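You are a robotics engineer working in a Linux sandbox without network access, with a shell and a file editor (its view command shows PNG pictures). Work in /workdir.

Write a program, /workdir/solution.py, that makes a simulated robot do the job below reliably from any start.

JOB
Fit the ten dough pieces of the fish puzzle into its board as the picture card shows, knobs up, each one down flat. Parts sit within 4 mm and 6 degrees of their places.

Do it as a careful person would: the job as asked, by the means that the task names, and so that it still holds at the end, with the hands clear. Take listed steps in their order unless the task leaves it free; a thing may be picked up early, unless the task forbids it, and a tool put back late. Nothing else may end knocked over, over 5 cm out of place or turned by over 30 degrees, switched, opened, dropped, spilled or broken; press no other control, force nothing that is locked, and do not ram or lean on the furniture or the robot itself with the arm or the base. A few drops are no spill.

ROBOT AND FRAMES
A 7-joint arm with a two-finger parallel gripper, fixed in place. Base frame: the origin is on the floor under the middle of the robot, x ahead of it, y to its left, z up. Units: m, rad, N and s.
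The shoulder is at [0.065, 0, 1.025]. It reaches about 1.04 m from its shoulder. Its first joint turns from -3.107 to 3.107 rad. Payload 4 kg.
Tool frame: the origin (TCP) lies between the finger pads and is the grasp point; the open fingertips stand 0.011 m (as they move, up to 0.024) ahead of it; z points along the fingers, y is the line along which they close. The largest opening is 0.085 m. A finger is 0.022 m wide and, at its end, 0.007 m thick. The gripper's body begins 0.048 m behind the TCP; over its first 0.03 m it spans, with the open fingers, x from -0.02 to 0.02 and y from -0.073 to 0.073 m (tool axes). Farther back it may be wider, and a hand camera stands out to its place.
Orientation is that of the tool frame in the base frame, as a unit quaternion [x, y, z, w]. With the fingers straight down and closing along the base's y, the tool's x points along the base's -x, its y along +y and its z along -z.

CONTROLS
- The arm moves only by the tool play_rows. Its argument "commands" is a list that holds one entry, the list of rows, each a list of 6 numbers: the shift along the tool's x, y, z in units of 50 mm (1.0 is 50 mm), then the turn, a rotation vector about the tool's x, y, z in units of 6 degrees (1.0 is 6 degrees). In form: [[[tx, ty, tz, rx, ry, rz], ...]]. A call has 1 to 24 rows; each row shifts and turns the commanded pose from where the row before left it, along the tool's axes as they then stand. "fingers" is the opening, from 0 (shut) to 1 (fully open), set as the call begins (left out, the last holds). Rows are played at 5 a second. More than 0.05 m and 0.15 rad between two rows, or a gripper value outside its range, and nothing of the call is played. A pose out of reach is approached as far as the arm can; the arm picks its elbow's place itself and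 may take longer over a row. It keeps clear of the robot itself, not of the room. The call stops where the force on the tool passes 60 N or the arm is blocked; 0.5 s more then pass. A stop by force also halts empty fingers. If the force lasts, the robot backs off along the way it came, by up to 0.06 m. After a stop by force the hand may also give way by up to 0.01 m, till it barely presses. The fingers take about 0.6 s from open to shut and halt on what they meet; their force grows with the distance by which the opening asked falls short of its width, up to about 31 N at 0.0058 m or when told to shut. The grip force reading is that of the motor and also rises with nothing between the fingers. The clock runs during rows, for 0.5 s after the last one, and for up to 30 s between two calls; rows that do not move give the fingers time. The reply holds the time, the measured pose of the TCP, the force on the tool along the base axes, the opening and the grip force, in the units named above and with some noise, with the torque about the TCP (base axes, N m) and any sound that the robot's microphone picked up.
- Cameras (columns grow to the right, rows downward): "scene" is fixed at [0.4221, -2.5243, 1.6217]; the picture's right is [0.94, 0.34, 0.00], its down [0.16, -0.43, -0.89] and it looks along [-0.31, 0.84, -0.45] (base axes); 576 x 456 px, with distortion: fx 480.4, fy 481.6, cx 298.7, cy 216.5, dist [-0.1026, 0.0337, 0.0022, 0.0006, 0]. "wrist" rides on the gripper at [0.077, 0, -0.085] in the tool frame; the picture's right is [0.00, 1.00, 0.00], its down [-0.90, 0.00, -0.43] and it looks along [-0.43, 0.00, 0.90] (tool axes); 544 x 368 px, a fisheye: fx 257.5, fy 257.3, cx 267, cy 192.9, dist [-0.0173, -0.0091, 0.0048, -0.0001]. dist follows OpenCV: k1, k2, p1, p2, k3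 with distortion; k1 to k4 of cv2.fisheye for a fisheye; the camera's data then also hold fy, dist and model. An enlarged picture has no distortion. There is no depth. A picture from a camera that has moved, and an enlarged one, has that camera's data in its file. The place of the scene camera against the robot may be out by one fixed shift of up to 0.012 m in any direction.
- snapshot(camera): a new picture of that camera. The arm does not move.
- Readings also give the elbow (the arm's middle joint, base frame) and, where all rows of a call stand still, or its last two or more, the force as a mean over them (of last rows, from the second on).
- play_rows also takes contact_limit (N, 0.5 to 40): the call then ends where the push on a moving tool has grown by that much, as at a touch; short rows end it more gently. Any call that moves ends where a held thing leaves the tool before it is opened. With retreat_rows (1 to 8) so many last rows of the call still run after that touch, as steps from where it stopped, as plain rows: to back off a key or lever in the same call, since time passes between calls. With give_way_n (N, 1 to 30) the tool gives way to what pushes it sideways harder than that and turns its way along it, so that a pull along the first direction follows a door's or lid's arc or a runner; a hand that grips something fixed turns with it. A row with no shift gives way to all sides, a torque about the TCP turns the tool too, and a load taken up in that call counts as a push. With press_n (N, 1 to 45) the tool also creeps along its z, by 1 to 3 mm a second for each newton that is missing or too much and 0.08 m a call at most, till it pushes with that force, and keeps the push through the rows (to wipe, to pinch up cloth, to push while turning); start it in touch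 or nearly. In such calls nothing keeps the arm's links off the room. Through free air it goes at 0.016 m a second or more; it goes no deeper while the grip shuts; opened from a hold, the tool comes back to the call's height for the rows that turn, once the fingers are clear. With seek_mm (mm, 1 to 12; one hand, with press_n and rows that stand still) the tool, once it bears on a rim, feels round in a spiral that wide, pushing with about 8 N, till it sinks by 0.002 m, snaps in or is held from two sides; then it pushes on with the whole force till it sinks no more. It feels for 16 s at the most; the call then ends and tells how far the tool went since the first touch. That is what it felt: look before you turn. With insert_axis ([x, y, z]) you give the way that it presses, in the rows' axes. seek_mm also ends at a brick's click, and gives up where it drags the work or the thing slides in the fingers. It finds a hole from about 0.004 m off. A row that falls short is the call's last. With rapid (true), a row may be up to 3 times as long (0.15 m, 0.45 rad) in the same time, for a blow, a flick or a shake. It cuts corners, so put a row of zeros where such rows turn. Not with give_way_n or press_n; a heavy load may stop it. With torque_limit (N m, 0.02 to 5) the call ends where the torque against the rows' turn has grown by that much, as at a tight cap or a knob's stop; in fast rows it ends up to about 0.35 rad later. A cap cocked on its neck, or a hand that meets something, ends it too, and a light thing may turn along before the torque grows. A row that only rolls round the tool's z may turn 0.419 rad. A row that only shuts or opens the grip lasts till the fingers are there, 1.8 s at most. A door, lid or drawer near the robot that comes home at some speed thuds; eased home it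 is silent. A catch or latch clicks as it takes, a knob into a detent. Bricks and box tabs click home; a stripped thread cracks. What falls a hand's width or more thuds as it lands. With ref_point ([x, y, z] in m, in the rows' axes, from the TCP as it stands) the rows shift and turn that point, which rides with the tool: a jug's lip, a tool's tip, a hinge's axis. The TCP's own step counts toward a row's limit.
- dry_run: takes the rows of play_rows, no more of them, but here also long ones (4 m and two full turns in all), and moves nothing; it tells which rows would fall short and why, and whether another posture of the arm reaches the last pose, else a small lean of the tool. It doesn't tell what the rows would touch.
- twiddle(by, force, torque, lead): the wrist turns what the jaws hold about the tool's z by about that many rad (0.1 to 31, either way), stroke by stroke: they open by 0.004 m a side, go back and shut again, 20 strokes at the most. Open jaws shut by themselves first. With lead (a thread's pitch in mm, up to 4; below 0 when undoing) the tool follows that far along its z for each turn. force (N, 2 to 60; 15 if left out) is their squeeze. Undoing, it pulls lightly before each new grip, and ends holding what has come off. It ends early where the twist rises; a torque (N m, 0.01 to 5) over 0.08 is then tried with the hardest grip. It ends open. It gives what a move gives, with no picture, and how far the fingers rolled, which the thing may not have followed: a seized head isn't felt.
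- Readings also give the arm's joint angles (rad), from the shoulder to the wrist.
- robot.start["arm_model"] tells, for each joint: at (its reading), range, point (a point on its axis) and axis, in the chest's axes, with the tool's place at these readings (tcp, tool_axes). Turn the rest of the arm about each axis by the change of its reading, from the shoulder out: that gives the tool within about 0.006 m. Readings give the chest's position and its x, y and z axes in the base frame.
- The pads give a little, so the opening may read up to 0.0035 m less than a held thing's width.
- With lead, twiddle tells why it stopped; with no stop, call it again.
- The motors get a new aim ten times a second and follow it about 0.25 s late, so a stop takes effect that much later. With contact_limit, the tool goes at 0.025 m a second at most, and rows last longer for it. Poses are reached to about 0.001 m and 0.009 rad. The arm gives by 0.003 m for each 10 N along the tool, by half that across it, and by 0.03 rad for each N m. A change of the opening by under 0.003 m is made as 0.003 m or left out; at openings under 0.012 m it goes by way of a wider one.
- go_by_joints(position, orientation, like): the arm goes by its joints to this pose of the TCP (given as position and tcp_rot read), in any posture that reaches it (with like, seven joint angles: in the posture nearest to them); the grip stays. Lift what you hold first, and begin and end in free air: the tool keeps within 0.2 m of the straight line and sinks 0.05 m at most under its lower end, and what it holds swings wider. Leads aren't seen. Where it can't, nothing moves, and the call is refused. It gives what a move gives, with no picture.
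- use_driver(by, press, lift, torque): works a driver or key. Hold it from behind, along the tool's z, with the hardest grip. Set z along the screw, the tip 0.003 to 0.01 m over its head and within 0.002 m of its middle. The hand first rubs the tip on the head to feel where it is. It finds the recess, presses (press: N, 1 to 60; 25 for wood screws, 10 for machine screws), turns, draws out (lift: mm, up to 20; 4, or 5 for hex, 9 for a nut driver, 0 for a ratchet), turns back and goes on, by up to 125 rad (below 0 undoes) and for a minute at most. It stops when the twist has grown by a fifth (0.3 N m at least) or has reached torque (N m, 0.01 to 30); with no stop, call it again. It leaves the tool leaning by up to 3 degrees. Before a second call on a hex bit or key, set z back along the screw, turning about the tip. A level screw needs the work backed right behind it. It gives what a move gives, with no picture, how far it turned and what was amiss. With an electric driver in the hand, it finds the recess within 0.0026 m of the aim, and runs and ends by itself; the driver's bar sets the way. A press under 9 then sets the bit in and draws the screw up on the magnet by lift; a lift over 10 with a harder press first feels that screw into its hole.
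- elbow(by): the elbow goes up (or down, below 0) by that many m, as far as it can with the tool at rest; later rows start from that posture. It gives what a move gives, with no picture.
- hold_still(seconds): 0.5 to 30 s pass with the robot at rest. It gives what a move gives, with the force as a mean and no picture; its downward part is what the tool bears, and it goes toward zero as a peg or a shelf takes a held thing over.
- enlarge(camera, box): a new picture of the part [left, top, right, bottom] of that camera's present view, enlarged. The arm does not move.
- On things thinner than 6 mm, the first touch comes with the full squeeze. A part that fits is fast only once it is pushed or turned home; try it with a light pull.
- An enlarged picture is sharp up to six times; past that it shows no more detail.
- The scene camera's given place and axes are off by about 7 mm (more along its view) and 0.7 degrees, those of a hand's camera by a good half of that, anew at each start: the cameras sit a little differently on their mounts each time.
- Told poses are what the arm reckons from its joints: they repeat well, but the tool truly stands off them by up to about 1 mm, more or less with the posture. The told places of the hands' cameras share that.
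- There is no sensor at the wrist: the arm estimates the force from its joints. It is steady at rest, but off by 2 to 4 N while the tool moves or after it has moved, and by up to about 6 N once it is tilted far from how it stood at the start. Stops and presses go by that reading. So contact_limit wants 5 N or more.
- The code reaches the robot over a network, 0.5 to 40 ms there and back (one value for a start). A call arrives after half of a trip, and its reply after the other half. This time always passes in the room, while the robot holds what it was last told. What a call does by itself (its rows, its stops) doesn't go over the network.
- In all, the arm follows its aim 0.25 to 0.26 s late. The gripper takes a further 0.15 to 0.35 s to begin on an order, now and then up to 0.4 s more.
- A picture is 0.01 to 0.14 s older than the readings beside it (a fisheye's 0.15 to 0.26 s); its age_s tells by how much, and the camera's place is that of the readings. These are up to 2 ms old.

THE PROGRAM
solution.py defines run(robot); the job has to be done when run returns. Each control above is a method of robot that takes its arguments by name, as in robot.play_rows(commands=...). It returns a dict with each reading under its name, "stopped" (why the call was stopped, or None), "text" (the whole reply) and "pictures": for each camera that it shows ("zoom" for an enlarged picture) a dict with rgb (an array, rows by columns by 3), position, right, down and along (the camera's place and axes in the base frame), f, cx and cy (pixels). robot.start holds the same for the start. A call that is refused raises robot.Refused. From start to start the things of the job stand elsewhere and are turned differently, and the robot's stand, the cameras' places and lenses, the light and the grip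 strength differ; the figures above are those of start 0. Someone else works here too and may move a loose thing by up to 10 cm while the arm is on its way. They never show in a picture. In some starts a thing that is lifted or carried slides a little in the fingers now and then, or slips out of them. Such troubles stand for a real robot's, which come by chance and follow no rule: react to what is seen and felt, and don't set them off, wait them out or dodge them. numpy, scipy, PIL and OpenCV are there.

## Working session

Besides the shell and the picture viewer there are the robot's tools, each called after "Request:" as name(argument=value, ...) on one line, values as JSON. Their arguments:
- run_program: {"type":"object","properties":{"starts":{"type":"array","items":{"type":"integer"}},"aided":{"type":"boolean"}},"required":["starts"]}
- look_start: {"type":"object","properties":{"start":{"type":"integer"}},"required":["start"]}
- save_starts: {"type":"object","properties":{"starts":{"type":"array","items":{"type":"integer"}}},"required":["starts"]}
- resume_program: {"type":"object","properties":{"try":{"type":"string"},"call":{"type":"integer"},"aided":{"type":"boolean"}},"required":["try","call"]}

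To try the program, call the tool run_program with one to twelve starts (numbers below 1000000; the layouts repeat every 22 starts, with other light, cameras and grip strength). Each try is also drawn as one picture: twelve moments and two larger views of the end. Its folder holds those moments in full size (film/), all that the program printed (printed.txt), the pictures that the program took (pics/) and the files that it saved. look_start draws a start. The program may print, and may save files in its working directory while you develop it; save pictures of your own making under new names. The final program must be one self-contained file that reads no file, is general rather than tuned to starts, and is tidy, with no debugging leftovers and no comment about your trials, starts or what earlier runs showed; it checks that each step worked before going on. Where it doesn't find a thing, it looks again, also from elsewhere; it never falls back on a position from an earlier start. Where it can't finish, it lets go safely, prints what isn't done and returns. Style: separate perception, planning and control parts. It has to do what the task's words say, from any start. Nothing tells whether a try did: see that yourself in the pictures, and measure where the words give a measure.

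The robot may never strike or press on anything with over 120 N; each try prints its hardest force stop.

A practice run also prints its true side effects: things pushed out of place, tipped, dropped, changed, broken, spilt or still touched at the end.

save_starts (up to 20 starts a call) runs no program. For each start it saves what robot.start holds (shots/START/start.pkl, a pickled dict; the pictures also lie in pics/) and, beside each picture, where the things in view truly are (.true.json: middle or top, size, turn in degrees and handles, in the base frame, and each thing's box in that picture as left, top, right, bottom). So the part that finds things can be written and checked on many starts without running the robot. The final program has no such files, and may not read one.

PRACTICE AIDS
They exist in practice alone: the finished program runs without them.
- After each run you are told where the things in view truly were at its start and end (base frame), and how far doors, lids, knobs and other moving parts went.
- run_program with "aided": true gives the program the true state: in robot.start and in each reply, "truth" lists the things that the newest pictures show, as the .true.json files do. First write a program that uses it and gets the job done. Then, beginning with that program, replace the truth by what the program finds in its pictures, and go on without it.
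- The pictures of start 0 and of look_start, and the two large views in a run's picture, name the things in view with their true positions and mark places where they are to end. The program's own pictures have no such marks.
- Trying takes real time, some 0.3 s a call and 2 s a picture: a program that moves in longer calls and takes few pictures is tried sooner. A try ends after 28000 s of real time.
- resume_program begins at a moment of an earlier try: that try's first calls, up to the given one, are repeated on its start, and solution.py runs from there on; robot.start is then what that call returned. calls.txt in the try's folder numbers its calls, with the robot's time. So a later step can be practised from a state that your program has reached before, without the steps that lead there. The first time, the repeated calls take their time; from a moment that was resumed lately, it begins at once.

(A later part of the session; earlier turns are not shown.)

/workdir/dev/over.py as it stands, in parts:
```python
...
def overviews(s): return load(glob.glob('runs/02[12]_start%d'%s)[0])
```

```bash
cd /workdir; cat src/b1_view.py
```

```text
# ======================================================================
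# Perception
# ======================================================================

# Each surface's place in the chroma plane, once the table is balanced to TABLE_RGB.
TABLE_RGB = np.array([160.0, 180.0, 140.0])
CHROMA = dict(
    table=(0.003, 0.056), white=(0.025, 0.033), wood=(0.12, 0.091), yellow=(0.21, 0.24),
    orange=(0.32, 0.175), red=(0.40, -0.012), pink=(0.21, -0.022), green=(-0.13, 0.24),
    blue=(-0.27, -0.11), purple=(0.035, -0.13))
LABEL = {name: number for number, name in enumerate(CHROMA)}


def classify(rgb):
    """The label of the surface whose colour is nearest, whatever the brightness."""
    rgb = rgb + np.float32(3)
    red, green, blue = np.moveaxis(rgb / rgb.sum(-1, keepdims=True), -1, 0)
    x, y = (red - (green + blue) / 2) * 0.8165, (green - blue) * 0.7071
    return np.argmin([(x - cx) ** 2 + (y - cy) ** 2 for cx, cy in CHROMA.values()], 0)


def table_balance(rgb):
    """Channel gains that give the pale green table top its reference colour."""
    pixels = cv2.blur(rgb, (5, 5)).reshape(-1, 3)[::3].astype(float)
    pixels = pixels[pixels.sum(1) > 200]
    red, green, blue = (pixels / pixels.sum(1, keepdims=True)).T
    greenness = green - (red + blue) / 2
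    pale = (abs(red - blue) < 0.16) & (greenness < 0.12)
    typical = np.percentile(greenness[pale], 94)
    return TABLE_RGB / np.median(pixels[pale & (abs(greenness - typical) < 0.012)], 0)


def camera_pose(picture):
    """Where the robot reckons its camera to be."""
    left, _, right = np.linalg.svd(np.c_[picture["right"], picture["down"], picture["along"]])
    return frame(picture["position"], left @ right)


def project(lens, pose, points):
    """Pixels of base-frame points, for a fisheye or an enlarged picture."""
    x, y, z = np.moveaxis((points - pose[:3, 3]) @ pose[:3, :3], -1, 0)
    if lens.get("model") == "fisheye":
        radius = np.hypot(x, y) + 1e-12
        angle = np.minimum(np.arctan2(radius, z), 1.5)
        scale = angle * np.polyval([*lens["dist"][::-1], 1], angle ** 2) / radius
    else:
        scale = 1 / np.maximum(z, 1e-6)
    return np.stack([lens["cx"] + lens["f"] * scale * x,
                     lens["cy"] + lens.get("fy", lens["f"]) * scale * y], -1)


def prism(pose, outline, bottom, top):
    """The bounding planes, in the base frame, of a convex outline drawn up between two heights."""
    normals = edge_normals(outline)
    planes = np.r_[np.c_[normals, np.zeros(len(normals)), -(normals * outline).sum(1)],
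                   [(0, 0, 1, -top), (0, 0, -1, bottom)]]
    return planes @ np.linalg.inv(pose)


def piece_solids(piece, pose):
    """What a piece hides, a little generously."""
    return [prism(pose, grown(piece.outline, 0.5 * MM), 0, PIECE_TOP + 0.5 * MM), knob_solid(pose)]


def knob_solid(pose):
    return prism(pose, rectangle((KNOB_RADIUS, KNOB_RADIUS)), PIECE_TOP, KNOB_TOP)


def finger_solids(tool, opening):
    """What the fingers hide: each one's tip, its backing and its links, as outlines in (y, z)."""
    y = opening / 2 - 0.7 * MM
    tip = FINGERTIP + 0.3 * MM - 2 * opening ** 2
    parts = (
        (11.5 * MM, [(y, tip - 0.040), (y + 0.0085, tip - 0.040), (y + 0.0085, tip), (y, tip)]),
        (8 * MM, [(y + 0.003, tip - 0.06), (y + 0.0205, tip - 0.06), (y + 0.016, tip - 0.0135),
                  (y + 0.012, tip - 0.0085), (y + 0.003, tip - 0.0085)]),
        (14 * MM, [(y + 0.003, -0.09), (0.075, -0.09), (0.068, -0.05), (y + 0.022, tip - 0.040),
                   (y + 0.003, tip - 0.037)]))
    solids = [prism(tool, rectangle((0.03, 0.06)), -0.12, -0.065)]
    for side in (1, -1):
        axes = frame(axes=np.array([(0, 0, side), (side, 0, 0), (0, 1, 0)]))
        solids += [prism(tool @ axes, np.array(outline), -half, half) for half, outline in parts]
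    return solids


class View:
    """A colour-balanced picture with the corrected pose of its camera."""

    def __init__(self, picture, gains, mount, tool, opening):
        self.lens = picture
        self.rgb = picture["rgb"] * gains.astype(np.float32)
        self.told = camera_pose(picture)
        self.pose = self.told @ mount
        self.eye = self.pose[:3, 3]
        self.tool = tool
        self.fingers = finger_solids(tool, opening)

    def pixels(self, points):
        return project(self.lens, self.pose, points)

    def inside(self, pixels):
        height, width = self.rgb.shape[:2]
        u, v = np.moveaxis(pixels, -1, 0)
        within = (u > 1) & (v > 1) & (u < width - 2) & (v < height - 2)
        if self.lens.get("model") == "fisheye":
            within &= np.hypot(u - self.lens["cx"], v - self.lens["cy"]) < 0.98 * self.lens["f"]
        return within

    def sample(self, pixels):
        return cv2.remap(self.rgb, pixels.astype(np.float32), None, cv2.INTER_LINEAR,
                         borderMode=cv2.BORDER_REPLICATE)

    def hidden(self, points, solids=()):
        """Which points lie behind the fingers or one of the convex solids."""
        behind = np.zeros(len(points), bool)
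        for planes in [*self.fingers, *solids]:
            depth = points @ planes[:, :3].T + planes[:, 3]
            rate = (self.eye - points) @ planes[:, :3].T
            crossing = -depth / np.where(abs(rate) < 1e-12, 1e-12, rate)
            enter = np.where(rate < 0, crossing, 0).max(1)
            leave = np.where(rate >= 0, crossing, 1).min(1)
            behind |= np.maximum(enter, 0) < np.minimum(leave, 1)
        return behind

    def sunken(self, points, board):
        """Which points lie behind the board."""
        inverse = np.linalg.inv(board)
        local, eye = carry_points(inverse, points), carry_points(inverse, self.eye)
        share = (BOARD_TOP + 0.5 * MM - local[:, 2]) / (eye[2] - local[:, 2])
        exits = (local + share[:, None] * (eye - local))[:, :2]
        hole = np.float32(RECESS / MM)
        on_wood = [cv2.pointPolygonTest(hole, (x / MM, y / MM), True) < 0.3 for x, y in exits]
        return (share > 0.01) & (abs(exits) < BOARD_HALF).all(1) & np.array(on_wood, bool)


def find_edges(view, centres, outward, colour, reach, grain):
    """Where a colour ends along lines in a picture.

    The lines run through `centres` along `outward`, `reach` pixels either way; `grain` is
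    the pixels to a millimetre.  Returns the offsets along the lines and which of them are good.
    """
    step = max(0.5, 0.12 * grain)
    side = int(max(2.5, 0.9 * grain) / step)
    half = int(reach / step) + 2 * side
    offsets = np.arange(-half, half + 1) * step
    lines = centres[:, None] + offsets[:, None] * outward[:, None]
    along = 0.5 * grain * outward[:, None, ::-1] * (1, -1)
    rgb = sum(view.sample(lines + shift * along) for shift in (-1, 0, 1)) / 3
    own = classify(rgb) == LABEL[colour]

    # The rough place is where most of the colour lies inside and least outside.
    score = np.cumsum(np.where(own, 1.0, -1.0), 1) - 0.2 * abs(offsets) / step
    rough = score[:, 2 * side:-2 * side].argmax(1) + 2 * side
    rows = np.arange(len(rough))[:, None]
    strip = rough[:, None] + np.arange(-2 * side, 2 * side + 1)
    rgb, own = rgb[rows, strip], own[rows, strip]
    good = (own[:, :2 * side].mean(1) > 0.6) & (own[:, 2 * side + 1:].mean(1) < 0.4)
    good &= view.inside(lines[rows, strip]).all(1)

    # The exact place is the steepest fall of a signal that ignores shade on the outer surface.
    inner, outer = rgb[:, :side].mean(1), rgb[:, -side:].mean(1)
    backdrop = unit(outer) * np.clip(np.linalg.norm(outer, axis=1, keepdims=True) / 60, 0, 1)
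    signal = (rgb * unit(inner - (inner * backdrop).sum(1, keepdims=True) * backdrop)[:, None]).sum(2)
    fall = -gaussian_filter1d(signal, max(0.8 / step, side / 4), axis=1, order=1, mode="nearest")
    peak = fall[:, side:-side].argmax(1) + side
    before, top, after = fall[rows, peak[:, None] + (-1, 0, 1)].T
    good &= (top >= before) & (top >= after) & (top * side > 2)
    between = np.clip(0.5 * (before - after) / np.minimum(before - 2 * top + after, -1e-9), -1, 1)
    return offsets[rough] + (peak - 2 * side + between) * step, good


def silhouette(rim, eye):
    """Of each pair of rim points, the one that the eye sees farther out."""
    slope = ((eye - rim.upper) * rim.normals).sum(1) / (eye[2] - rim.upper[:, 2])
    drop = rim.lower - rim.upper
    side_seen = (drop * rim.normals).sum(1) > slope * drop[:, 2]
    return np.where(side_seen[:, None], rim.lower, rim.upper)


# support: the share of the outline in view that lies on an edge; length: how many samples do.
Fit = namedtuple("Fit", "pose params covariance support length")


def fit_outline(view, rim, colour, build, spread, obscured, reaches):
    """Fits a solid's silhouette to the edges of its colour.

    `build` turns parameters into the solid's pose, `spread` is how far each parameter may be
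    from zero, `obscured` tells which points can't be seen, and `reaches` are the shrinking
    distances within which edges are sought.
    """
    spread = np.array(spread, float)
    params = np.zeros(len(spread))
    failed = Fit(build(params), params, np.diag(spread ** 2), 0.0, 0)
    for reach in reaches:
        pose = build(params)
        local = silhouette(rim, carry_points(np.linalg.inv(pose), view.eye))
        points = carry_points(pose, local)
        pixels = view.pixels(points)
        out = rim.normals @ pose[:3, :3].T
        along = unit(view.pixels(points + MM * np.cross(UP, out)) - pixels)
        outward = along[:, ::-1] * (1, -1)
        grain = ((view.pixels(points + MM * out) - pixels) * outward).sum(1)
        outward, grain = outward * np.sign(grain)[:, None], abs(grain)
        seen = view.inside(pixels) & (grain > 0.05)
        seen &= ~obscured(points + 0.8 * MM * out)
        if seen.sum() < 8:
            return failed
        typical = np.median(grain[seen])
        offsets, good = find_edges(view, pixels[seen], outward[seen], colour, reach / MM * typical, typical)
        if good.sum() < 8:
            return failed
        used = np.flatnonzero(seen)[good]
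        local, outward, grain = local[used], outward[used], grain[used]
        edges = pixels[used] + offsets[good, None] * outward

        def misses(trial):
            moved = view.pixels(carry_points(build(trial), local))
            return ((moved - edges) * outward).sum(1) / grain * MM

        # Errors along one edge go together, so a single sample counts for little.
        noise = max(0.5, 0.8 / typical) * MM
        tolerance = max(0.25 * MM, 0.35 / typical * MM, 0.12 * reach)
        miss = misses(params)
        slopes = np.array([misses(params + 1e-5 * axis) - miss for axis in np.eye(len(params))]).T / 1e-5
        for width in tolerance * np.array([4, 2, 1.4, 1, 1]):
            weights = 1 / (1 + (miss / width) ** 2) ** 2 / noise ** 2
            information = (slopes.T * weights) @ slopes + np.diag(spread ** -2)
            params = params - np.linalg.solve(information, slopes.T @ (weights * miss) + params / spread ** 2)
            miss = misses(params)
    agreeing = int((abs(miss) < 1.8 * tolerance).sum())
    return Fit(build(params), params, np.linalg.inv(information), agreeing / seen.sum(), agreeing)
```

```bash
cd /workdir; cat src/b2_chart.py; cat src/c_planning.py
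```

```text
class Chart:
    """The colour labels of one or more views, laid out on a square of a level plane; -1 is unseen."""

    def __init__(self, views, centre, half, cell, solids=()):
        self.cell = cell
        steps = np.arange(-half, half + cell / 2, cell)
        x, y = np.meshgrid(centre[0] + steps, centre[1] + steps)
        self.points = np.stack([x, y, np.full_like(x, centre[2])], -1)
        self.labels = np.full(x.shape, -1)
        for view in views:
            pixels = view.pixels(self.points)
            fresh = view.inside(pixels) & (self.labels < 0)
            fresh[fresh] = ~view.hidden(self.points[fresh], solids)
            self.labels[fresh] = classify(cv2.GaussianBlur(view.sample(pixels), (0, 0), 0.7))[fresh]

    def patches(self, colour, least_area, bridge):
        """The points of each connected patch of a colour, largest first.

        Gaps of up to `bridge` cells are closed; if that is negative, such necks are cut.
        """
        mask = cv2.morphologyEx(np.uint8(self.labels == LABEL[colour]),
                                cv2.MORPH_CLOSE if bridge > 0 else cv2.MORPH_OPEN, np.ones((abs(bridge),) * 2))
        _, numbers, stats, _ = cv2.connectedComponentsWithStats(mask, connectivity=4)
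        areas = stats[1:, cv2.CC_STAT_AREA] * self.cell ** 2
        return [self.points[numbers == k + 1] for k in np.argsort(-areas) if areas[k] > least_area]

    def match(self, stencil, yaw):
        """The score (-1 to 1) and the pose of the place where a stencil fits best.

        The stencil lists, for each colour, polygons painted one over the other with
        1 (is that colour), -1 (is not) or 0 (may be either).
        """
        rotation = turn(yaw * UP)[:2, :2]
        total, weight = 0, 0
        for colour, polygons in stencil.items():
            polygons = [(outline @ rotation.T / self.cell, sign) for outline, sign in polygons]
            half = int(max(abs(outline).max() for outline, _ in polygons)) + 1
            kernel = np.zeros((2 * half + 1,) * 2, np.float32)
            for outline, sign in polygons:
                cv2.fillPoly(kernel, [np.int32(np.round((outline + half) * 16))], sign, shift=4)
            evidence = np.float32(2 * (self.labels == LABEL[colour]) - 1 + (self.labels < 0))
            total = total + cv2.filter2D(evidence, -1, kernel, borderType=cv2.BORDER_CONSTANT)
            weight += abs(kernel).sum()
        best = np.unravel_index(total.argmax(), total.shape)
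        return Match(total[best] / weight, flat(*self.points[best], yaw))


Match = namedtuple("Match", "score pose")
Table = namedtuple("Table", "pose half")


def best_of(matches):
    return max(matches, key=lambda match: match.score, default=Match(-1.0, None))


def strip(left, right, near, far):
    return np.array([(left, near), (right, near), (right, far), (left, far)])


BOARD_STENCIL = dict(
    wood=[(rectangle(BOARD_HALF), 1), (RECESS, -1)],
    table=[(grown(rectangle(BOARD_HALF), 0.02), 1), (grown(rectangle(BOARD_HALF), 0.004), 0)])
CARD_STENCIL = dict(
    white=[(strip(-0.168, 0.168, 0.001, 0.010), 1)],
    wood=[(strip(-0.145, 0.145, 0.022, 0.032), 1)],
    table=[(strip(-0.19, 0.19, -0.012, 0.012), 1), (strip(-0.174, 0.174, -0.003, 0.02), 0)])


def find_table(views, centre, shoulder):
    """The part of the table top that is in view, with its y axis pointing away from the robot."""
    patches = Chart(views, centre, 0.8, 5 * MM).patches("table", 0.02, bridge=-5)
    if not patches:
        return None
    middle, size, angle = cv2.minAreaRect(np.float32(patches[0][:, :2]))
    away = np.arctan2(*(middle - shoulder[:2])[::-1])
    quarters = round(wrap(away - np.pi / 2 - angle * DEG) / (np.pi / 2))
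    half = np.roll(size, quarters) / 2
    return Table(flat(*middle, centre[2], angle * DEG + quarters * np.pi / 2), half)


def find_card(view, table):
    """The middle of the card's lower edge, where it stands on the table."""
    chart = Chart([view], table.pose[:3, 3], 0.5, 4 * MM)
    match = best_of(chart.match(CARD_STENCIL, yaw_of(table.pose) + yaw) for yaw in np.arange(-30, 31, 2) * DEG)
    return match.pose if match.score > 0.5 else None


def card_solid(card):
    leaning = card @ frame(axes=turn([-CARD_LEAN, 0, 0]))
    return prism(leaning, rectangle((CARD_HALF_WIDTH, 4 * MM)), 0, CARD_HEIGHT / np.cos(CARD_LEAN))


def match_board(view, centre, half, yaws, solids):
    chart = Chart([view], centre + BOARD_TOP * UP, half, 5 * MM, solids)
    match = best_of(chart.match(BOARD_STENCIL, yaw) for yaw in yaws)
    return Match(match.score, nudged(match.pose, np.r_[-BOARD_TOP * UP, 0, 0, 0]))


def match_piece(view, outline, colour, around, solids):
    """The best fitting turns of a piece that lies level near a point, best first."""
    top = around + PIECE_TOP * UP
    chart = Chart([view], top, 0.07, 2 * MM, solids)
    parallax = (view.eye - top)[:2] / (view.eye - top)[2]
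    matches = []
    for yaw in np.arange(0, 360, 5) * DEG:
        toward_eye = parallax @ turn(yaw * UP)[:2, :2]
        body = hull(outline, outline + PIECE_TOP * toward_eye)
        knob = rectangle((KNOB_RADIUS, KNOB_RADIUS))
        knob = hull(knob, knob - (KNOB_MIDDLE - PIECE_TOP) * toward_eye)
        stencil = [(grown(body, 7 * MM), -1), (grown(body, -chart.cell / 2), 1), (knob, 0)]
        score, pose = chart.match({colour: stencil}, yaw)
        matches.append(Match(score, flat(*pose[:2, 3], around[2], yaw)))
    peaks = [match for before, match, after in zip(matches[-1:] + matches, matches, matches[1:] + matches)
             if before.score <= match.score >= after.score]
    return sorted(peaks, key=lambda match: -match.score)

# ======================================================================
# Planning
# ======================================================================

class Stance(namedtuple("Stance", "point yaw tilt")):
    """A hand pose, given by the point where a held knob's middle is.

    The camera sits on the side opposite to `yaw`.  A positive `tilt` about the
    closing axis points the fingers toward the camera's side and leaves the pads upright.
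    """

    def pose(self):
        ahead = np.array([np.cos(self.yaw), np.sin(self.yaw), 0])
        axes = np.c_[-ahead, np.cross(UP, ahead), -UP] @ turn([0, self.tilt, 0])
        # The lowest corner of the fingertips stays a fixed way under the knob's middle.
        across = -4 * MM * np.clip(self.tilt / (20 * DEG), -1, 1)
        corner = (FINGER_HALF_WIDTH - abs(across)) * abs(np.sin(self.tilt))
        depth = (9.5 * MM - corner) / np.cos(self.tilt)
        return frame(self.point - axes @ [across, 0, FINGERTIP - depth], axes)

    def at(self, point):
        return self._replace(point=np.array(point, float))

    def raised(self, by):
        return self.at(self.point + by * UP)

    def level(self, z):
        return self.at([*self.point[:2], z])

    def toward(self, other, share):
        return Stance(*(a + share * (b - a) for a, b in zip(self, other)))


def knob_of(pose):
    return carry_points(pose, KNOB_MIDDLE * UP)


class Planner:
    """Chooses hand poses and ways that the arm reaches, clear of the room and the card."""

    TILTS = np.array([-10, 0, 8, 16, 24, 32, 40, 48, 55]) * DEG
    STEP = 10 * DEG

    def __init__(self, start):
        model = start["arm_model"]
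        points = np.array(model["point"])
        self.shoulder = points[1] + start["chest position"]
        self.upper_arm = np.linalg.norm(points[3] - points[1])
        self.forearm = np.linalg.norm(points[5] - points[3])
        self.hand = np.linalg.norm(model["tcp"] - points[5])
        self.table = None
        self.card = None

    def azimuth(self, point):
        return np.arctan2(*(point - self.shoulder)[1::-1])

    def radius(self, point):
        return np.linalg.norm((point - self.shoulder)[:2])

    def around(self, azimuth, radius, z):
        return np.r_[self.shoulder[:2] + radius * np.array([np.cos(azimuth), np.sin(azimuth)]), z]

    def unwound(self, point, yaw):
        """The same direction, counted so that the last joint stays inside its range."""
        middle = self.azimuth(point) - np.pi
        return middle + wrap(yaw - middle)

    def facing(self, point, turned=0.0, tilt=0.0):
        """A stance with the camera on the far side, or turned away from that by an angle."""
        return Stance(np.array(point, float), self.azimuth(point) - np.pi + turned, tilt)

    def raised_elbow(self, pose):
        """The wrist and the highest place of the elbow for a tool pose."""
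        wrist = pose[:3, 3] - self.hand * pose[:3, 2]
        span = np.linalg.norm(wrist - self.shoulder)
        along = (wrist - self.shoulder) / span
        foot = (span ** 2 + self.upper_arm ** 2 - self.forearm ** 2) / (2 * span)
        rise = np.sqrt(max(self.upper_arm ** 2 - foot ** 2, 0))
        return wrist, self.shoulder + foot * along + rise * unit(UP - along[2] * along)

    def clearance(self, pose):
        """The least room between the hand and the card or what may stand beside and behind the table."""
        centres, radii = carry_points(pose, HAND[:, :3]), HAND[:, 3]
        room = np.full(len(radii), 1.0)
        if self.table is not None:
            x, y, z = carry_points(np.linalg.inv(self.table.pose), centres).T
            beside = np.minimum(self.table.half[0] - abs(x), self.table.half[1] - y) + 15 * MM
            room = np.minimum(beside, z - KNOB_TOP + 25 * MM)
        if self.card is not None:
            x, y, z = carry_points(np.linalg.inv(self.card), centres).T
            before = z * np.sin(CARD_LEAN) - y * np.cos(CARD_LEAN)
            room = np.minimum(room, np.max([abs(x) - CARD_HALF_WIDTH, z - CARD_HEIGHT, before], 0))
        return (room - radii).min()

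    def strain(self, stance):
        """How awkward a stance is; infinite where it is out of reach or too near to something."""
        pose = stance.pose()
        wrist, elbow = self.raised_elbow(pose)
        spare = self.upper_arm + self.forearm - np.linalg.norm(wrist - self.shoulder)
        forearm, fingers = unit(wrist - elbow), pose[:3, 2]
        bend = np.arccos(forearm @ fingers)
        hinge = unit(np.cross(fingers, forearm))
        roll = np.arctan2(-np.cross(hinge, pose[:3, 1]) @ fingers, hinge @ pose[:3, 1])
        plain_roll = np.pi + stance.yaw - self.azimuth(wrist)
        roll = abs(plain_roll + wrap(roll - plain_roll))
        room = self.clearance(pose)
        if not 0.014 < spare < 0.44 or roll > 2.75 or not 0.3 < bend < 1.9 or room < 0:
            return np.inf
        excess = np.array([(0.06 - spare) / 0.03, (roll - 2.0) / 0.5, (bend - 1.6) / 0.3,
                           (0.6 - bend) / 0.2, (0.04 - room) / 0.02])
        return (np.maximum(excess, 0) ** 2).sum()

    def grip_costs(self, point, yaws):
        """The cost of working at a point for each yaw (rows) and tilt (columns)."""
        costs = np.array([[self.strain(Stance(point, self.unwound(point, yaw), tilt))
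                           for tilt in self.TILTS] for yaw in yaws])
        return costs + ((self.TILTS - 16 * DEG) / (25 * DEG)) ** 2

    def transfer(self, source, goal, avoid=()):
        """The best stances to take a piece from one pose to another with one grip, and their cost.

        Grips near the yaws in `avoid` are shunned.
        """
        start, end = knob_of(source), knob_of(goal)
        twist = yaw_of(goal) - yaw_of(source)
        yaws = np.arange(0, 2 * np.pi, self.STEP)
        costs = self.grip_costs(start, yaws) + self.grip_costs(end, yaws + twist)
        turning = abs(self.unwound(end, yaws + twist) - self.unwound(start, yaws))
        costs += 0.1 * turning[:, None] ** 2
        for yaw in avoid:
            costs += 2.0 * (abs(wrap(yaws - yaw)) < 25 * DEG)[:, None]
        row, column = np.unravel_index(costs.argmin(), costs.shape)
        yaw, tilt = yaws[row], self.TILTS[column]
        return (costs[row, column], Stance(start, self.unwound(start, yaw), tilt),
                Stance(end, self.unwound(end, yaw + twist), tilt))

    def route(self, start, end):
        """Waypoints from one stance to another along which the arm has room, or None."""
        ways = [[end], [start.at(end.point), end], [end.at(start.point), end]]
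        middle = (start.point + end.point) / 2
        centre = middle if self.table is None else self.table.pose[:3, 3]
        for radius in (0.52, 0.44, 0.6):
            hub = self.around(self.azimuth(centre), radius, max(start.point[2], end.point[2]))
            ways.append([start.at(hub), end.at(hub), end])
        allowed = max([cost for cost in map(self.strain, (start, end)) if np.isfinite(cost)], default=0)

        def cost(way):
            legs = list(zip([start] + way, way))
            worst = max(self.strain(a.toward(b, share)) for a, b in legs for share in np.linspace(0.1, 1, 10))
            length = sum(np.linalg.norm(b.point - a.point) for a, b in legs)
            return max(worst - allowed, 0) + 3 * length + 0.2 * len(way)

        costs = [cost(way) for way in ways]
        return ways[np.argmin(costs)] if np.isfinite(min(costs)) else None
```

```bash
cd /workdir; cat dev/armlib.py; echo ------; cat dev/t1.py; echo ------; cat dev/over.py; echo -----; cat dev/t6.py; echo -----; cat dev/t5.py
```

```text
import pickle
Table=namedtuple('Table','pose half')
class Arm:
    def __init__(s,robot,pl):
        s.robot=robot; s.state=robot.start; s.pl=pl; s.log=[]
        T=s.pose(); yaw=pl.unwound(T[:3,3],np.arctan2(T[1,1],T[0,1])-np.pi/2)
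        s.stance=Stance(T[:3,3]+0.0145*T[:3,2],yaw,0.); s.w=robot.start['pictures']['wrist']
        w=s.w; s.cam=np.linalg.inv(T)@frame(w['position'],np.c_[w['right'],w['down'],w['along']])
    def pose(s): return frame(s.state['position'],Rotation.from_quat(s.state['tcp_rot']).as_matrix())
    def play(s,rows,**kw):
        for k in range(0,len(rows),24):
            s.state=s.robot.play_rows(commands=[[[float(v) for v in r] for r in rows[k:k+24]]],**kw)
            if s.state['stopped']: print('   STOP',s.state['stopped'][:50]); return False
        return True
    def follow(s,way,step=0.04,ang=0.13,still=0,**kw):
        rows=[];T=s.pose();a=s.stance
        for b in way:
            n=int(max(1,np.ceil(np.linalg.norm(b.point-a.point)/step-1e-6),np.ceil(np.hypot(b.yaw-a.yaw,b.tilt-a.tilt)/ang)))
            for i in range(1,n+1):
                U=a.toward(b,i/n).pose(); D=np.linalg.inv(T)@U; T=U
                rows.append(np.r_[D[:3,3]/0.05,Rotation.from_matrix(D[:3,:3]).as_rotvec()/(6*DEG)])
            a=b
        ok=s.play(rows+[[0]*6]*still,**kw); s.stance=a
        return ok
    def travel(s,b,**kw):
        way=s.pl.route(s.stance,b)
        if way is None: print('no route'); way=[b]
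        ok=s.follow(way,**kw); s.report('travel%d'%len(way)); return ok
    def report(s,tag):
        e=difference(s.pose(),s.stance.pose())
        print(' ',tag,'err',np.round(e[:3]*1e3,1),np.round(e[3:]/DEG,1),'q',np.round(s.state['joint angles'],2),'elbow drop',round(s.pl.raised_elbow(s.pose())[1][2]-s.state['elbow'][2],3),'g',s.state['grip_width'],s.state['grip_force'],'F',s.state['force'])
    def settle(s,b):
        T=b.pose(); s.state=s.robot.go_by_joints(position=T[:3,3].tolist(),orientation=Rotation.from_matrix(T[:3,:3]).as_quat().tolist(),like=s.state['joint angles']); s.stance=b
        s.play([[0]*6]*2)
    def rec(s,tag,r,key,**kw):
        s.truth=r.get('truth')
        s.log.append(dict(tag=tag,pic=r['pictures'][key],tool=s.pose(),cmd=s.stance.pose(),stance=tuple(s.stance),grip=s.state['grip_width'],gf=s.state['grip_force'],truth=s.truth,**kw))
    def snap(s,tag,**kw): s.rec(tag,s.robot.snapshot(camera='wrist'),'wrist',**kw)
    def zoom(s,tag,P,rad,**kw):
        a=np.linspace(0,2*np.pi,16); q=carry_points(np.linalg.inv(s.pose()@s.cam),P+rad*np.c_[np.cos(a),np.sin(a),0*a])
        r=np.hypot(q[:,0],q[:,1]); th=np.arctan2(r,q[:,2]); k=s.w['dist']; td=th*(1+k[0]*th**2+k[1]*th**4+k[2]*th**6+k[3]*th**8)
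        uv=np.c_[s.w['cx']+s.w['f']*td*q[:,0]/r,s.w['cy']+s.w['fy']*td*q[:,1]/r]
        box=[int(v) for v in (*np.maximum(uv.min(0),0),*np.minimum(uv.max(0),[544,368]))]
        s.rec(tag,s.robot.enlarge(camera='wrist',box=box),'zoom',box=box,**kw)
def truth_pose(t,piece=None):
    T=flat(*t['centre'][:2],t['foot_top_z'][0],t['yaw']*DEG)
    if piece is not None: T=T@flat(*-(piece.outline.min(0)+piece.outline.max(0))/2,0,0)
    return T
SIZES=np.array([[0.062,0.093],[0.056,0.058],[0.056,0.064],[0.056,0.062],[0.056,0.064],[0.047,0.09],[0.05,0.055],[0.044,0.06],[0.066,0.042],[0.054,0.042]])
def upd(A,W):
    for t in A.truth or []:
        if t['name']=='puzzle board': W['board']=truth_pose(t)
        if t['name']=='puzzle piece':
            k=min(range(10),key=lambda i:abs(SIZES[i]-t['size'][:2]).sum()); c=[i for i in range(10) if abs(SIZES[i]-t['size'][:2]).sum()<0.0005]
            if len(c)>1:
                if all(i in W for i in c): k=min(c,key=lambda i:np.linalg.norm(W[i][:2,3]-t['centre'][:2]))
                else: k=[i for i in c if i not in W][0]
            W[k]=truth_pose(t,PIECES[k]); W[k,'t']=t
------
import sys,time; sys.path.insert(0,'/workdir')
for f in ('src/a_model.py','src/b1_view.py','src/b2_chart.py','src/c_planning.py','dev/armlib.py'): exec(open(f).read())
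np.set_printoptions(precision=2,suppress=True,linewidth=190)
K=np.array([1e3,1e3,1e3,57.3,57.3,57.3])
def load(run):
    L=pickle.load(open(run+'/log.pkl','rb')); W={}
    for l in L:
        class A: truth=l['truth']
        upd(A,W); l['W']=dict(W)
    return L
def view(l,mount=np.eye(4)): return View(l['pic'],G,mount,l['tool'],l['grip'])
def board_fit(v,B,spread,reaches=(0.012,0.005,0.002,0.001),solids=()):
    return fit_outline(v,BOARD_RIM,'wood',lambda p:nudged(B,p),spread,lambda P:v.hidden(P,solids),reaches)
def solve_mount(views,fits):
    B0=fits[0].pose
    Ws=[np.linalg.cholesky(np.linalg.inv(f.covariance+np.diag([.0003]*3+[.001]*3)**2)).T for f in fits]
    def res(x):
        M=nudged(np.eye(4),x[:6]); B=flat(*x[6:])
        r=[w@difference(v.told@M@np.linalg.inv(v.pose)@f.pose,B) for v,f,w in zip(views,fits,Ws)]
        return np.r_[np.concatenate(r),x[:3]/0.004,x[3:6]/0.007,(x[8]-0.73)/0.002]
    s=least_squares(res,np.r_[np.zeros(6),B0[:3,3],yaw_of(B0)],x_scale=1e-3)
    print('mount',s.x[:6]*K,'board',s.x[6:9]*1e3,s.x[9]/DEG,'rms',np.sqrt(np.mean(s.fun**2)),'sd',np.sqrt(np.diag(np.linalg.inv(s.jac.T@s.jac)))[:9]*1e3)
    return nudged(np.eye(4),s.x[:6]),flat(*s.x[6:])
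def draw(v,rim,pose,solids=(),board=None,im=None,k=2):
    if im is None: im=cv2.resize(np.uint8(np.clip(v.rgb*1.2,0,255)),None,fx=k,fy=k)
    P=carry_points(pose,silhouette(rim,carry_points(np.linalg.inv(pose),v.eye))); h=v.hidden(P,solids)
    if board is not None: h|=v.sunken(P,board)
    for q,hh in zip(v.pixels(P),h):
        if abs(q).max()<5000: cv2.circle(im,tuple(np.int32((q*k+(k-1)/2)*16)),16,(255,0,255) if hh else (0,255,255),-1,cv2.LINE_AA,4)
    return im
if __name__=='__main__':
  L=load('runs/011_start0'); G=table_balance(L[0]['pic']['rgb']); print(G)
  for kind in ('fish','zoom'):
    M=np.eye(4); C=[l for l in L if l['tag']=='cal' and ('dist' in l['pic'])==(kind=='fish')]; B=C[0]['W']['board']
    for it in range(2):
        vs=[view(l,M) for l in C]; t=time.time(); fs=[board_fit(v,B,[.01]*3+[.02]*3) for v in vs]; print(time.time()-t)
        for f in fs: print(difference(f.pose,B)*K,np.sqrt(np.diag(f.covariance))*K,round(f.support,2),f.length)
        M,B=solve_mount(vs,fs)
  pickle.dump((G,M,B),open('dev/cal0.pkl','wb'))
  ims=[]
  for l in [l for l in L if l['tag'] in('open','hover') and 'dist' not in l['pic']][3:7]:
    v=view(l,M); U,V=np.meshgrid(np.arange(0,v.rgb.shape[1]),np.arange(0,v.rgb.shape[0])); d=np.c_[(U.ravel()-v.lens['cx'])/v.lens['f'],(V.ravel()-v.lens['cy'])/v.lens['f'],np.ones(U.size)]*0.3
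    h=v.hidden(carry_points(v.pose,d)).reshape(U.shape); im=np.uint8(np.clip(v.rgb*1.6,0,255)); im[cv2.morphologyEx(np.uint8(h),cv2.MORPH_GRADIENT,np.ones((2,2)))>0]=(0,255,255); ims.append(cv2.resize(im,(700,700)))
  cv2.imwrite('pics/m.png',np.vstack([np.hstack(ims[:2]),np.hstack(ims[2:])])[...,::-1])
------
exec(open('dev/t1.py').read().split("if __name__")[0])
import glob
def overviews(s): return load(glob.glob('runs/02[12]_start%d'%s)[0])
-----
exec(open('dev/over.py').read())
PAL=np.array([(150,200,150),(255,255,255),(200,160,110),(255,255,0),(255,128,0),(220,0,0),(255,130,180),(0,140,0),(0,80,255),(130,0,200),(0,0,0)],np.uint8)
sh=np.array([0.065,0,1.025]); ims=[]
for s in range(22):
    L=overviews(s); G=table_balance(L[0]['pic']['rgb']); G2=table_balance(L[1]['pic']['rgb']); G=G2; vs=[view(l) for l in L]; t=time.time()
    t0=find_table(vs[:1],np.r_[vs[0].eye[:2],.73],sh); az0=np.degrees(np.arctan2(*(t0.pose[:2,3]-sh[:2])[::-1]))
    c=np.r_[vs[1].eye[:2],.73]; T=find_table(vs[1:],c,sh); C=find_card(vs[1],T); W=L[-1]['W']
    m=match_board(vs[1],T.pose[:3,3],0.5,np.arange(0,360,5)*DEG,[card_solid(C)])
    print(s,'az0 %.0f'%az0,'table',T.pose[:2,3],'%.1f'%(yaw_of(T.pose)/DEG),T.half,'card in board',(np.linalg.inv(W['board'])@C)[:2,3],'%.0f'%(yaw_of(C)/DEG),'board %.2f'%m.score,difference(m.pose,W['board'])[[0,1,5]]*K[[0,1,5]],'%.1fs'%(time.time()-t))
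    ch=Chart(vs[1:],c,0.66,4*MM); im=PAL[ch.labels].copy(); px=lambda P:np.int32((P[:,:2]-ch.points[0,0,:2])/ch.cell)
    cv2.polylines(im,[px(carry_points(T.pose,at_height(rectangle(T.half),0))),px(carry_points(C,at_height(strip(-.17,.17,0,.001),0)))],True,(255,0,255),1); ims.append(im[::-1])
ims+=[ims[0]*0]*2
cv2.imwrite('pics/m.png',np.vstack([np.hstack(ims[r:r+6]) for r in range(0,24,6)])[...,::-1])
-----
exec(open('dev/t1.py').read().split("if __name__")[0])
L=load('runs/012_start0'); G,M,B=pickle.load(open('dev/cal0.pkl','rb'))
def squashed(T,u,sy,sx,sz=0):
    u=T[:3,:3].T@u; u[2]=0; u=unit(u); w=np.cross(UP,u)
    return T@frame(axes=np.eye(3)+sy*np.outer(u,u)+sx*np.outer(w,w)+sz*np.outer(UP,UP))
ims=[]
for n,l in enumerate(L[1:]):
    v=view(l,M); i=l['i']; P=PIECES[i]; T=flat(*l['W'][i][:2,3],.73+(0.0035 if l['tag']=='lift' else 0),yaw_of(l['W'][i])); u=v.tool[:3,1]
    f=fit_outline(v,P.rim,P.colour,lambda p:squashed(nudged(T,p),u,p[6],p[7]),[.003,.003,.0003,.002,.002,.03,.1,.05],lambda Q:v.hidden(Q,[knob_solid(T)]),(.008,.004,.002,.001))
    kn=carry_points(np.linalg.inv(v.tool),knob_of(f.pose))
    if i in(1,2,4): print(l['tag'],i,round(l['stance'][2]/DEG),l['grip'],l['gf'],'p',f.params[:6]*K,'sq %',f.params[6:]*100,'sd',np.sqrt(np.diag(f.covariance))[[0,1,5,6,7]]*[1e3,1e3,57,100,100],round(f.support,2),f.length,'knob',kn*1e3)
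    if i==2 and l['tag'] in('shut','lift'): ims.append(draw(v,P.rim,f.pose,[knob_solid(T)],k=1)[60:480,60:480])
cv2.imwrite('pics/m.png',np.vstack([np.hstack(ims[r*4:r*4+4]) for r in range(3)])[...,::-1])
```

```bash
cd /workdir; cat dev/e6.py; echo ------; cat dev/mont.py dev/film.py; ls runs | tr '\n' ' '
```

```text
import pickle
Table=namedtuple('Table','pose half')
class Arm:
    def __init__(s,robot,pl):
        s.robot=robot; s.state=robot.start; s.pl=pl; s.log=[]
        T=s.pose(); yaw=pl.unwound(T[:3,3],np.arctan2(T[1,1],T[0,1])-np.pi/2)
        s.stance=Stance(T[:3,3]+0.0145*T[:3,2],yaw,0.); s.w=robot.start['pictures']['wrist']
        w=s.w; s.cam=np.linalg.inv(T)@frame(w['position'],np.c_[w['right'],w['down'],w['along']])
    def pose(s): return frame(s.state['position'],Rotation.from_quat(s.state['tcp_rot']).as_matrix())
    def play(s,rows,**kw):
        for k in range(0,len(rows),24):
            s.state=s.robot.play_rows(commands=[[[float(v) for v in r] for r in rows[k:k+24]]],**kw)
            if s.state['stopped']: print('STOP',s.state['stopped'],s.state['text'][:300]); return False
        return True
    def follow(s,way,step=0.04,ang=0.13,still=0,**kw):
        rows=[];T=s.pose();a=s.stance
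        for b in way:
            n=int(max(1,np.ceil(np.linalg.norm(b.point-a.point)/step-1e-6),np.ceil(np.hypot(b.yaw-a.yaw,b.tilt-a.tilt)/ang)))
            for i in range(1,n+1):
                U=a.toward(b,i/n).pose(); D=np.linalg.inv(T)@U; T=U
                rows.append(np.r_[D[:3,3]/0.05,Rotation.from_matrix(D[:3,:3]).as_rotvec()/(6*DEG)])
            a=b
        ok=s.play(rows+[[0]*6]*still,**kw); s.stance=a
        return ok
    def travel(s,b,**kw):
        way=s.pl.route(s.stance,b)
        if way is None: print('no route'); way=[b]
        ok=s.follow(way,**kw); s.report('travel%d'%len(way)); return ok
    def report(s,tag):
        e=difference(s.pose(),s.stance.pose())
        print(' ',tag,'err',np.round(e[:3]*1e3,1),np.round(e[3:]/DEG,1),'q',np.round(s.state['joint angles'],2),'elbow drop',round(s.pl.raised_elbow(s.pose())[1][2]-s.state['elbow'][2],3),'g',s.state['grip_width'],s.state['grip_force'],'F',s.state['force'])
    def settle(s,b):
        T=b.pose(); s.state=s.robot.go_by_joints(position=T[:3,3].tolist(),orientation=Rotation.from_matrix(T[:3,:3]).as_quat().tolist(),like=s.state['joint angles']); s.stance=b
        s.play([[0]*6]*2)
    def rec(s,tag,r,key,**kw):
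        s.truth=r.get('truth')
        s.log.append(dict(tag=tag,pic=r['pictures'][key],tool=s.pose(),cmd=s.stance.pose(),stance=tuple(s.stance),grip=s.state['grip_width'],gf=s.state['grip_force'],truth=s.truth,**kw))
    def snap(s,tag,**kw): s.rec(tag,s.robot.snapshot(camera='wrist'),'wrist',**kw)
    def zoom(s,tag,P,rad,**kw):
        a=np.linspace(0,2*np.pi,16); q=carry_points(np.linalg.inv(s.pose()@s.cam),P+rad*np.c_[np.cos(a),np.sin(a),0*a])
        r=np.hypot(q[:,0],q[:,1]); th=np.arctan2(r,q[:,2]); k=s.w['dist']; td=th*(1+k[0]*th**2+k[1]*th**4+k[2]*th**6+k[3]*th**8)
        uv=np.c_[s.w['cx']+s.w['f']*td*q[:,0]/r,s.w['cy']+s.w['fy']*td*q[:,1]/r]
        box=[int(v) for v in (*np.maximum(uv.min(0),0),*np.minimum(uv.max(0),[544,368]))]
        s.rec(tag,s.robot.enlarge(camera='wrist',box=box),'zoom',box=box,**kw)
def truth_pose(t,piece=None):
    T=flat(*t['centre'][:2],t['foot_top_z'][0],t['yaw']*DEG)
    if piece is not None: T=T@flat(*-(piece.outline.min(0)+piece.outline.max(0))/2,0,0)
    return T
def run(robot):
    np.set_printoptions(suppress=True,linewidth=200)
    pl=Planner(robot.start); A=Arm(robot,pl); W={}
    def upd():
        for t in A.truth or []:
            if t['name']=='puzzle board': W['board']=truth_pose(t)
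            if t['name']=='puzzle piece':
                k=min(range(10),key=lambda i:abs(SIZES[i]-t['size'][:2]).sum()); c=[i for i in range(10) if abs(SIZES[i]-t['size'][:2]).sum()<0.0005]
                if len(c)>1:
                    if all(i in W for i in c): k=min(c,key=lambda i:np.linalg.norm(W[i][:2,3]-t['centre'][:2]))
                    else: k=[i for i in c if i not in W][0]
                W[k]=truth_pose(t,PIECES[k]); W[k,'t']=t
    SIZES=np.array([[0.062,0.093],[0.056,0.058],[0.056,0.064],[0.056,0.062],[0.056,0.064],[0.047,0.09],[0.05,0.055],[0.044,0.06],[0.066,0.042],[0.054,0.042]])
    try:
        A.travel(pl.facing(pl.around(45*DEG,0.52,1.1),0,0.4),still=2); A.snap('over'); upd()
        B=W['board']; pl.table=Table(flat(*pl.around(45*DEG,0.66,0.73),-45*DEG),(0.42,0.34)); pl.card=B@flat(0,0.145,0,0)
        for turned,tilt,h in ((0,24,0.16),(-90,0,0.14),(-90,24,0.2),(90,0,0.2),(90,24,0.14),(0,0,0.12)):
            B=W['board']; A.travel(pl.facing(B[:3,3]+h*UP,turned*DEG,tilt*DEG),still=2); A.snap('cal'); A.zoom('cal',B[:3,3],0.13); upd()
        for i in (8,3,1,0,6,5,7,4,2,9):
            P=PIECES[i]; cost,a,b=pl.transfer(W[i],W['board']@P.place)
            print(i,'cost',round(cost,1),'tilt',round(a.tilt/DEG),'r',round(pl.radius(a.point),2),round(pl.radius(b.point),2),'turn',round((b.yaw-a.yaw)/DEG))
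            if not np.isfinite(cost): continue
            A.follow([A.stance.level(0.83)]); A.travel(a.level(0.83),fingers=0.33); A.follow([a.raised(0.035)],still=2)
            A.zoom('pre',W[i][:3,3]+0.01*UP,0.07,i=i); upd(); a=a.at(knob_of(W[i]))
            A.settle(a.raised(0.035)); A.follow([a],step=0.012,still=2); A.zoom('open',W[i][:3,3]+0.01*UP,0.06,i=i)
            A.play([[0]*6]*4,fingers=0.143); A.report('shut'); A.zoom('shut',W[i][:3,3]+0.01*UP,0.06,i=i)
            if not A.follow([a.level(0.807)],step=0.012): continue
            if not A.travel(b.level(0.807),step=0.02,ang=0.08,still=2): A.snap('lost',i=i); upd(); continue
            A.snap('high',i=i); upd(); G=W['board']@P.place; b=b.at(knob_of(G))
            A.follow([b.raised(0.017)],step=0.01); A.settle(b.raised(0.017)); A.snap('hover',i=i); A.zoom('hover',G[:3,3]+0.02*UP,0.075,i=i); upd()
            print('  hover truth',np.round(difference(W[i],G)*[1e3,1e3,1e3,57,57,57],1),W[i,'t']['tilt'])
            A.follow([b.raised(0.007)],step=0.001,contact_limit=6,still=2); A.report('mid'); A.zoom('mid',G[:3,3]+0.02*UP,0.075,i=i); upd()
            print('  mid truth',np.round(difference(W[i],G)*[1e3,1e3,1e3,57,57,57],1),W[i,'t']['tilt'])
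            if W[i][2,3]<0.7455:
                A.follow([b],step=0.001,contact_limit=6,still=2); A.report('down')
            A.play([[0]*6]*4,fingers=0.3); A.follow([b.raised(0.04)],step=0.012,still=2); A.snap('after',i=i); A.zoom('after',G[:3,3]+0.01*UP,0.075,i=i); upd()
            print('  end truth',np.round(difference(W[i],G)*[1e3,1e3,1e3,57,57,57],1),W[i,'t']['tilt'])
        A.follow([A.stance.level(0.85)]); A.travel(pl.facing(W['board'][:3,3]+0.16*UP,0,24*DEG),still=2); A.snap('end'); A.zoom('end',W['board'][:3,3],0.13)
    finally:
        pickle.dump(A.log,open('log.pkl','wb'))
------
import pickle,sys,cv2,numpy as np
L=pickle.load(open(sys.argv[1]+'/log.pkl','rb')); tags=sys.argv[2].split(','); n=int(sys.argv[3]); sz=int(sys.argv[4]) if len(sys.argv)>4 else 400
ims=[]
for l in L:
    if l['tag'] in tags and 'dist' not in l['pic']:
        im=l['pic']['rgb']; k=sz/max(im.shape[:2]); im=cv2.resize(im,None,fx=k,fy=k,interpolation=cv2.INTER_AREA); o=np.zeros((sz,sz,3),np.uint8); o[:im.shape[0],:im.shape[1]]=im[:sz,:sz]
        cv2.putText(o,f"{l['tag']} {l.get('i','')} {l['grip']} {l['gf']}",(3,18),0,.55,(255,255,255),2); ims.append(o)
ims=ims[:24]
while len(ims)%n: ims.append(ims[0]*0)
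cv2.imwrite('pics/m.png',np.vstack([np.hstack(ims[r:r+n]) for r in range(0,len(ims),n)])[...,::-1])
import pickle,sys,cv2,numpy as np
L=pickle.load(open(sys.argv[1]+'/ims.pkl','rb')); ims=[]
for t,a,im in L:
    im=cv2.resize(np.uint8(np.clip(im*1.5,0,255)),(200,200),interpolation=cv2.INTER_AREA); cv2.putText(im,'%.2f'%(t-a),(3,15),0,.5,(255,255,255),2); ims.append(im)
while len(ims)%8: ims.append(ims[0]*0)
cv2.imwrite('pics/m.png',np.vstack([np.hstack(ims[r:r+8]) for r in range(0,len(ims),8)])[...,::-1])
002_start1 003_start0 004_start0 005_start0 006_start2 007_start0 008_start0 009_start0 011_start0 012_start0 013_start0 014_start0 015_start0 016_start0 017_start1 017_start3 018_start1 019_start3 019_start4 019_start5 019_start6 019_start7 020_start1 020_start4 020_start7 021_start0 021_start1 021_start10 021_start2 021_start3 021_start4 021_start5 021_start6 021_start7 021_start8 021_start9 022_start11 022_start12 022_start13 022_start14 022_start15 022_start16 022_start17 022_start18 022_start19 022_start20 022_start21 
```

View /workdir/start0/pics/000_scene.png

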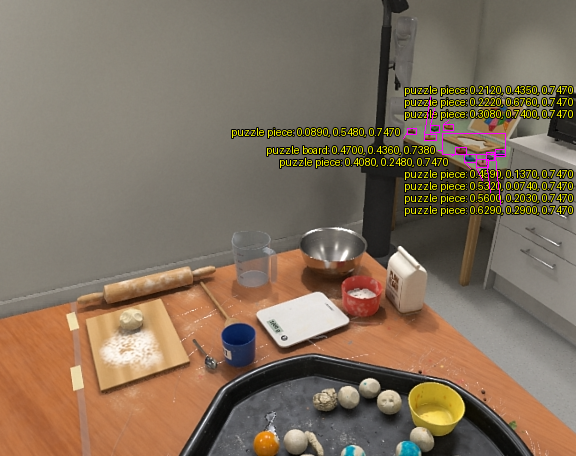

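View /workdir/start0/pics/000_wrist.png

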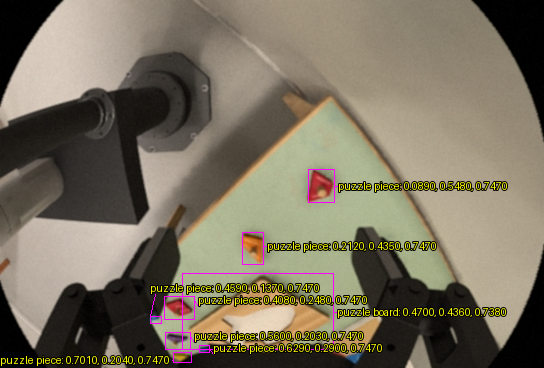

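```bash
cd /workdir; cat > dev/t7.py <<'E'
exec(open('dev/over.py').read())
L=overviews(3); L2=overviews(8)
a=np.vstack([np.hstack([l['pic']['rgb'] for l in LL[1:4]]) for LL in (L,L2)])
cv2.imwrite('pics/m.png',a[...,::-1])
E
python dev/t7.py; cp pics/m.png pics/m1.png; python dev/mont.py runs/011_start0 pre,shut,hover,mid,after 5 320; cat runs/011_start0/printed.txt | grep -E "truth|cost" | head -40
```

```text
8 cost 0.2 tilt 16 r 0.63 0.67 turn 88
  hover truth [  98.5 -187.    -7.     0.     0.   -87.5] 0
  mid truth [  98.5 -187.    -7.     0.     0.   -87.5] 0
  end truth [  98.5 -187.    -7.     0.     0.   -87.5] 0
3 cost 0.8 tilt 24 r 0.78 0.62 turn -64
1 cost 0.5 tilt 16 r 0.42 0.63 turn 117
  hover truth [ 1.  -0.2 17.   0.   0.  -1. ] 0
  mid truth [-0.  -1.2  6.   0.   0.   0. ] 0
  end truth [ 1.  -1.2  1.   0.   0.   0. ] 0
0 cost 0.0 tilt 16 r 0.67 0.6 turn 6
  hover truth [-0.2  0.2 17.   0.   0.   0. ] 0
  mid truth [-0.1  0.2  5.   0.   0.   1. ] 1
  end truth [0.8 0.2 1.  0.  0.  0. ] 0
6 cost 0.3 tilt 16 r 0.54 0.62 turn -94
5 cost 2.6 tilt 32 r 0.69 0.6 turn -209
```

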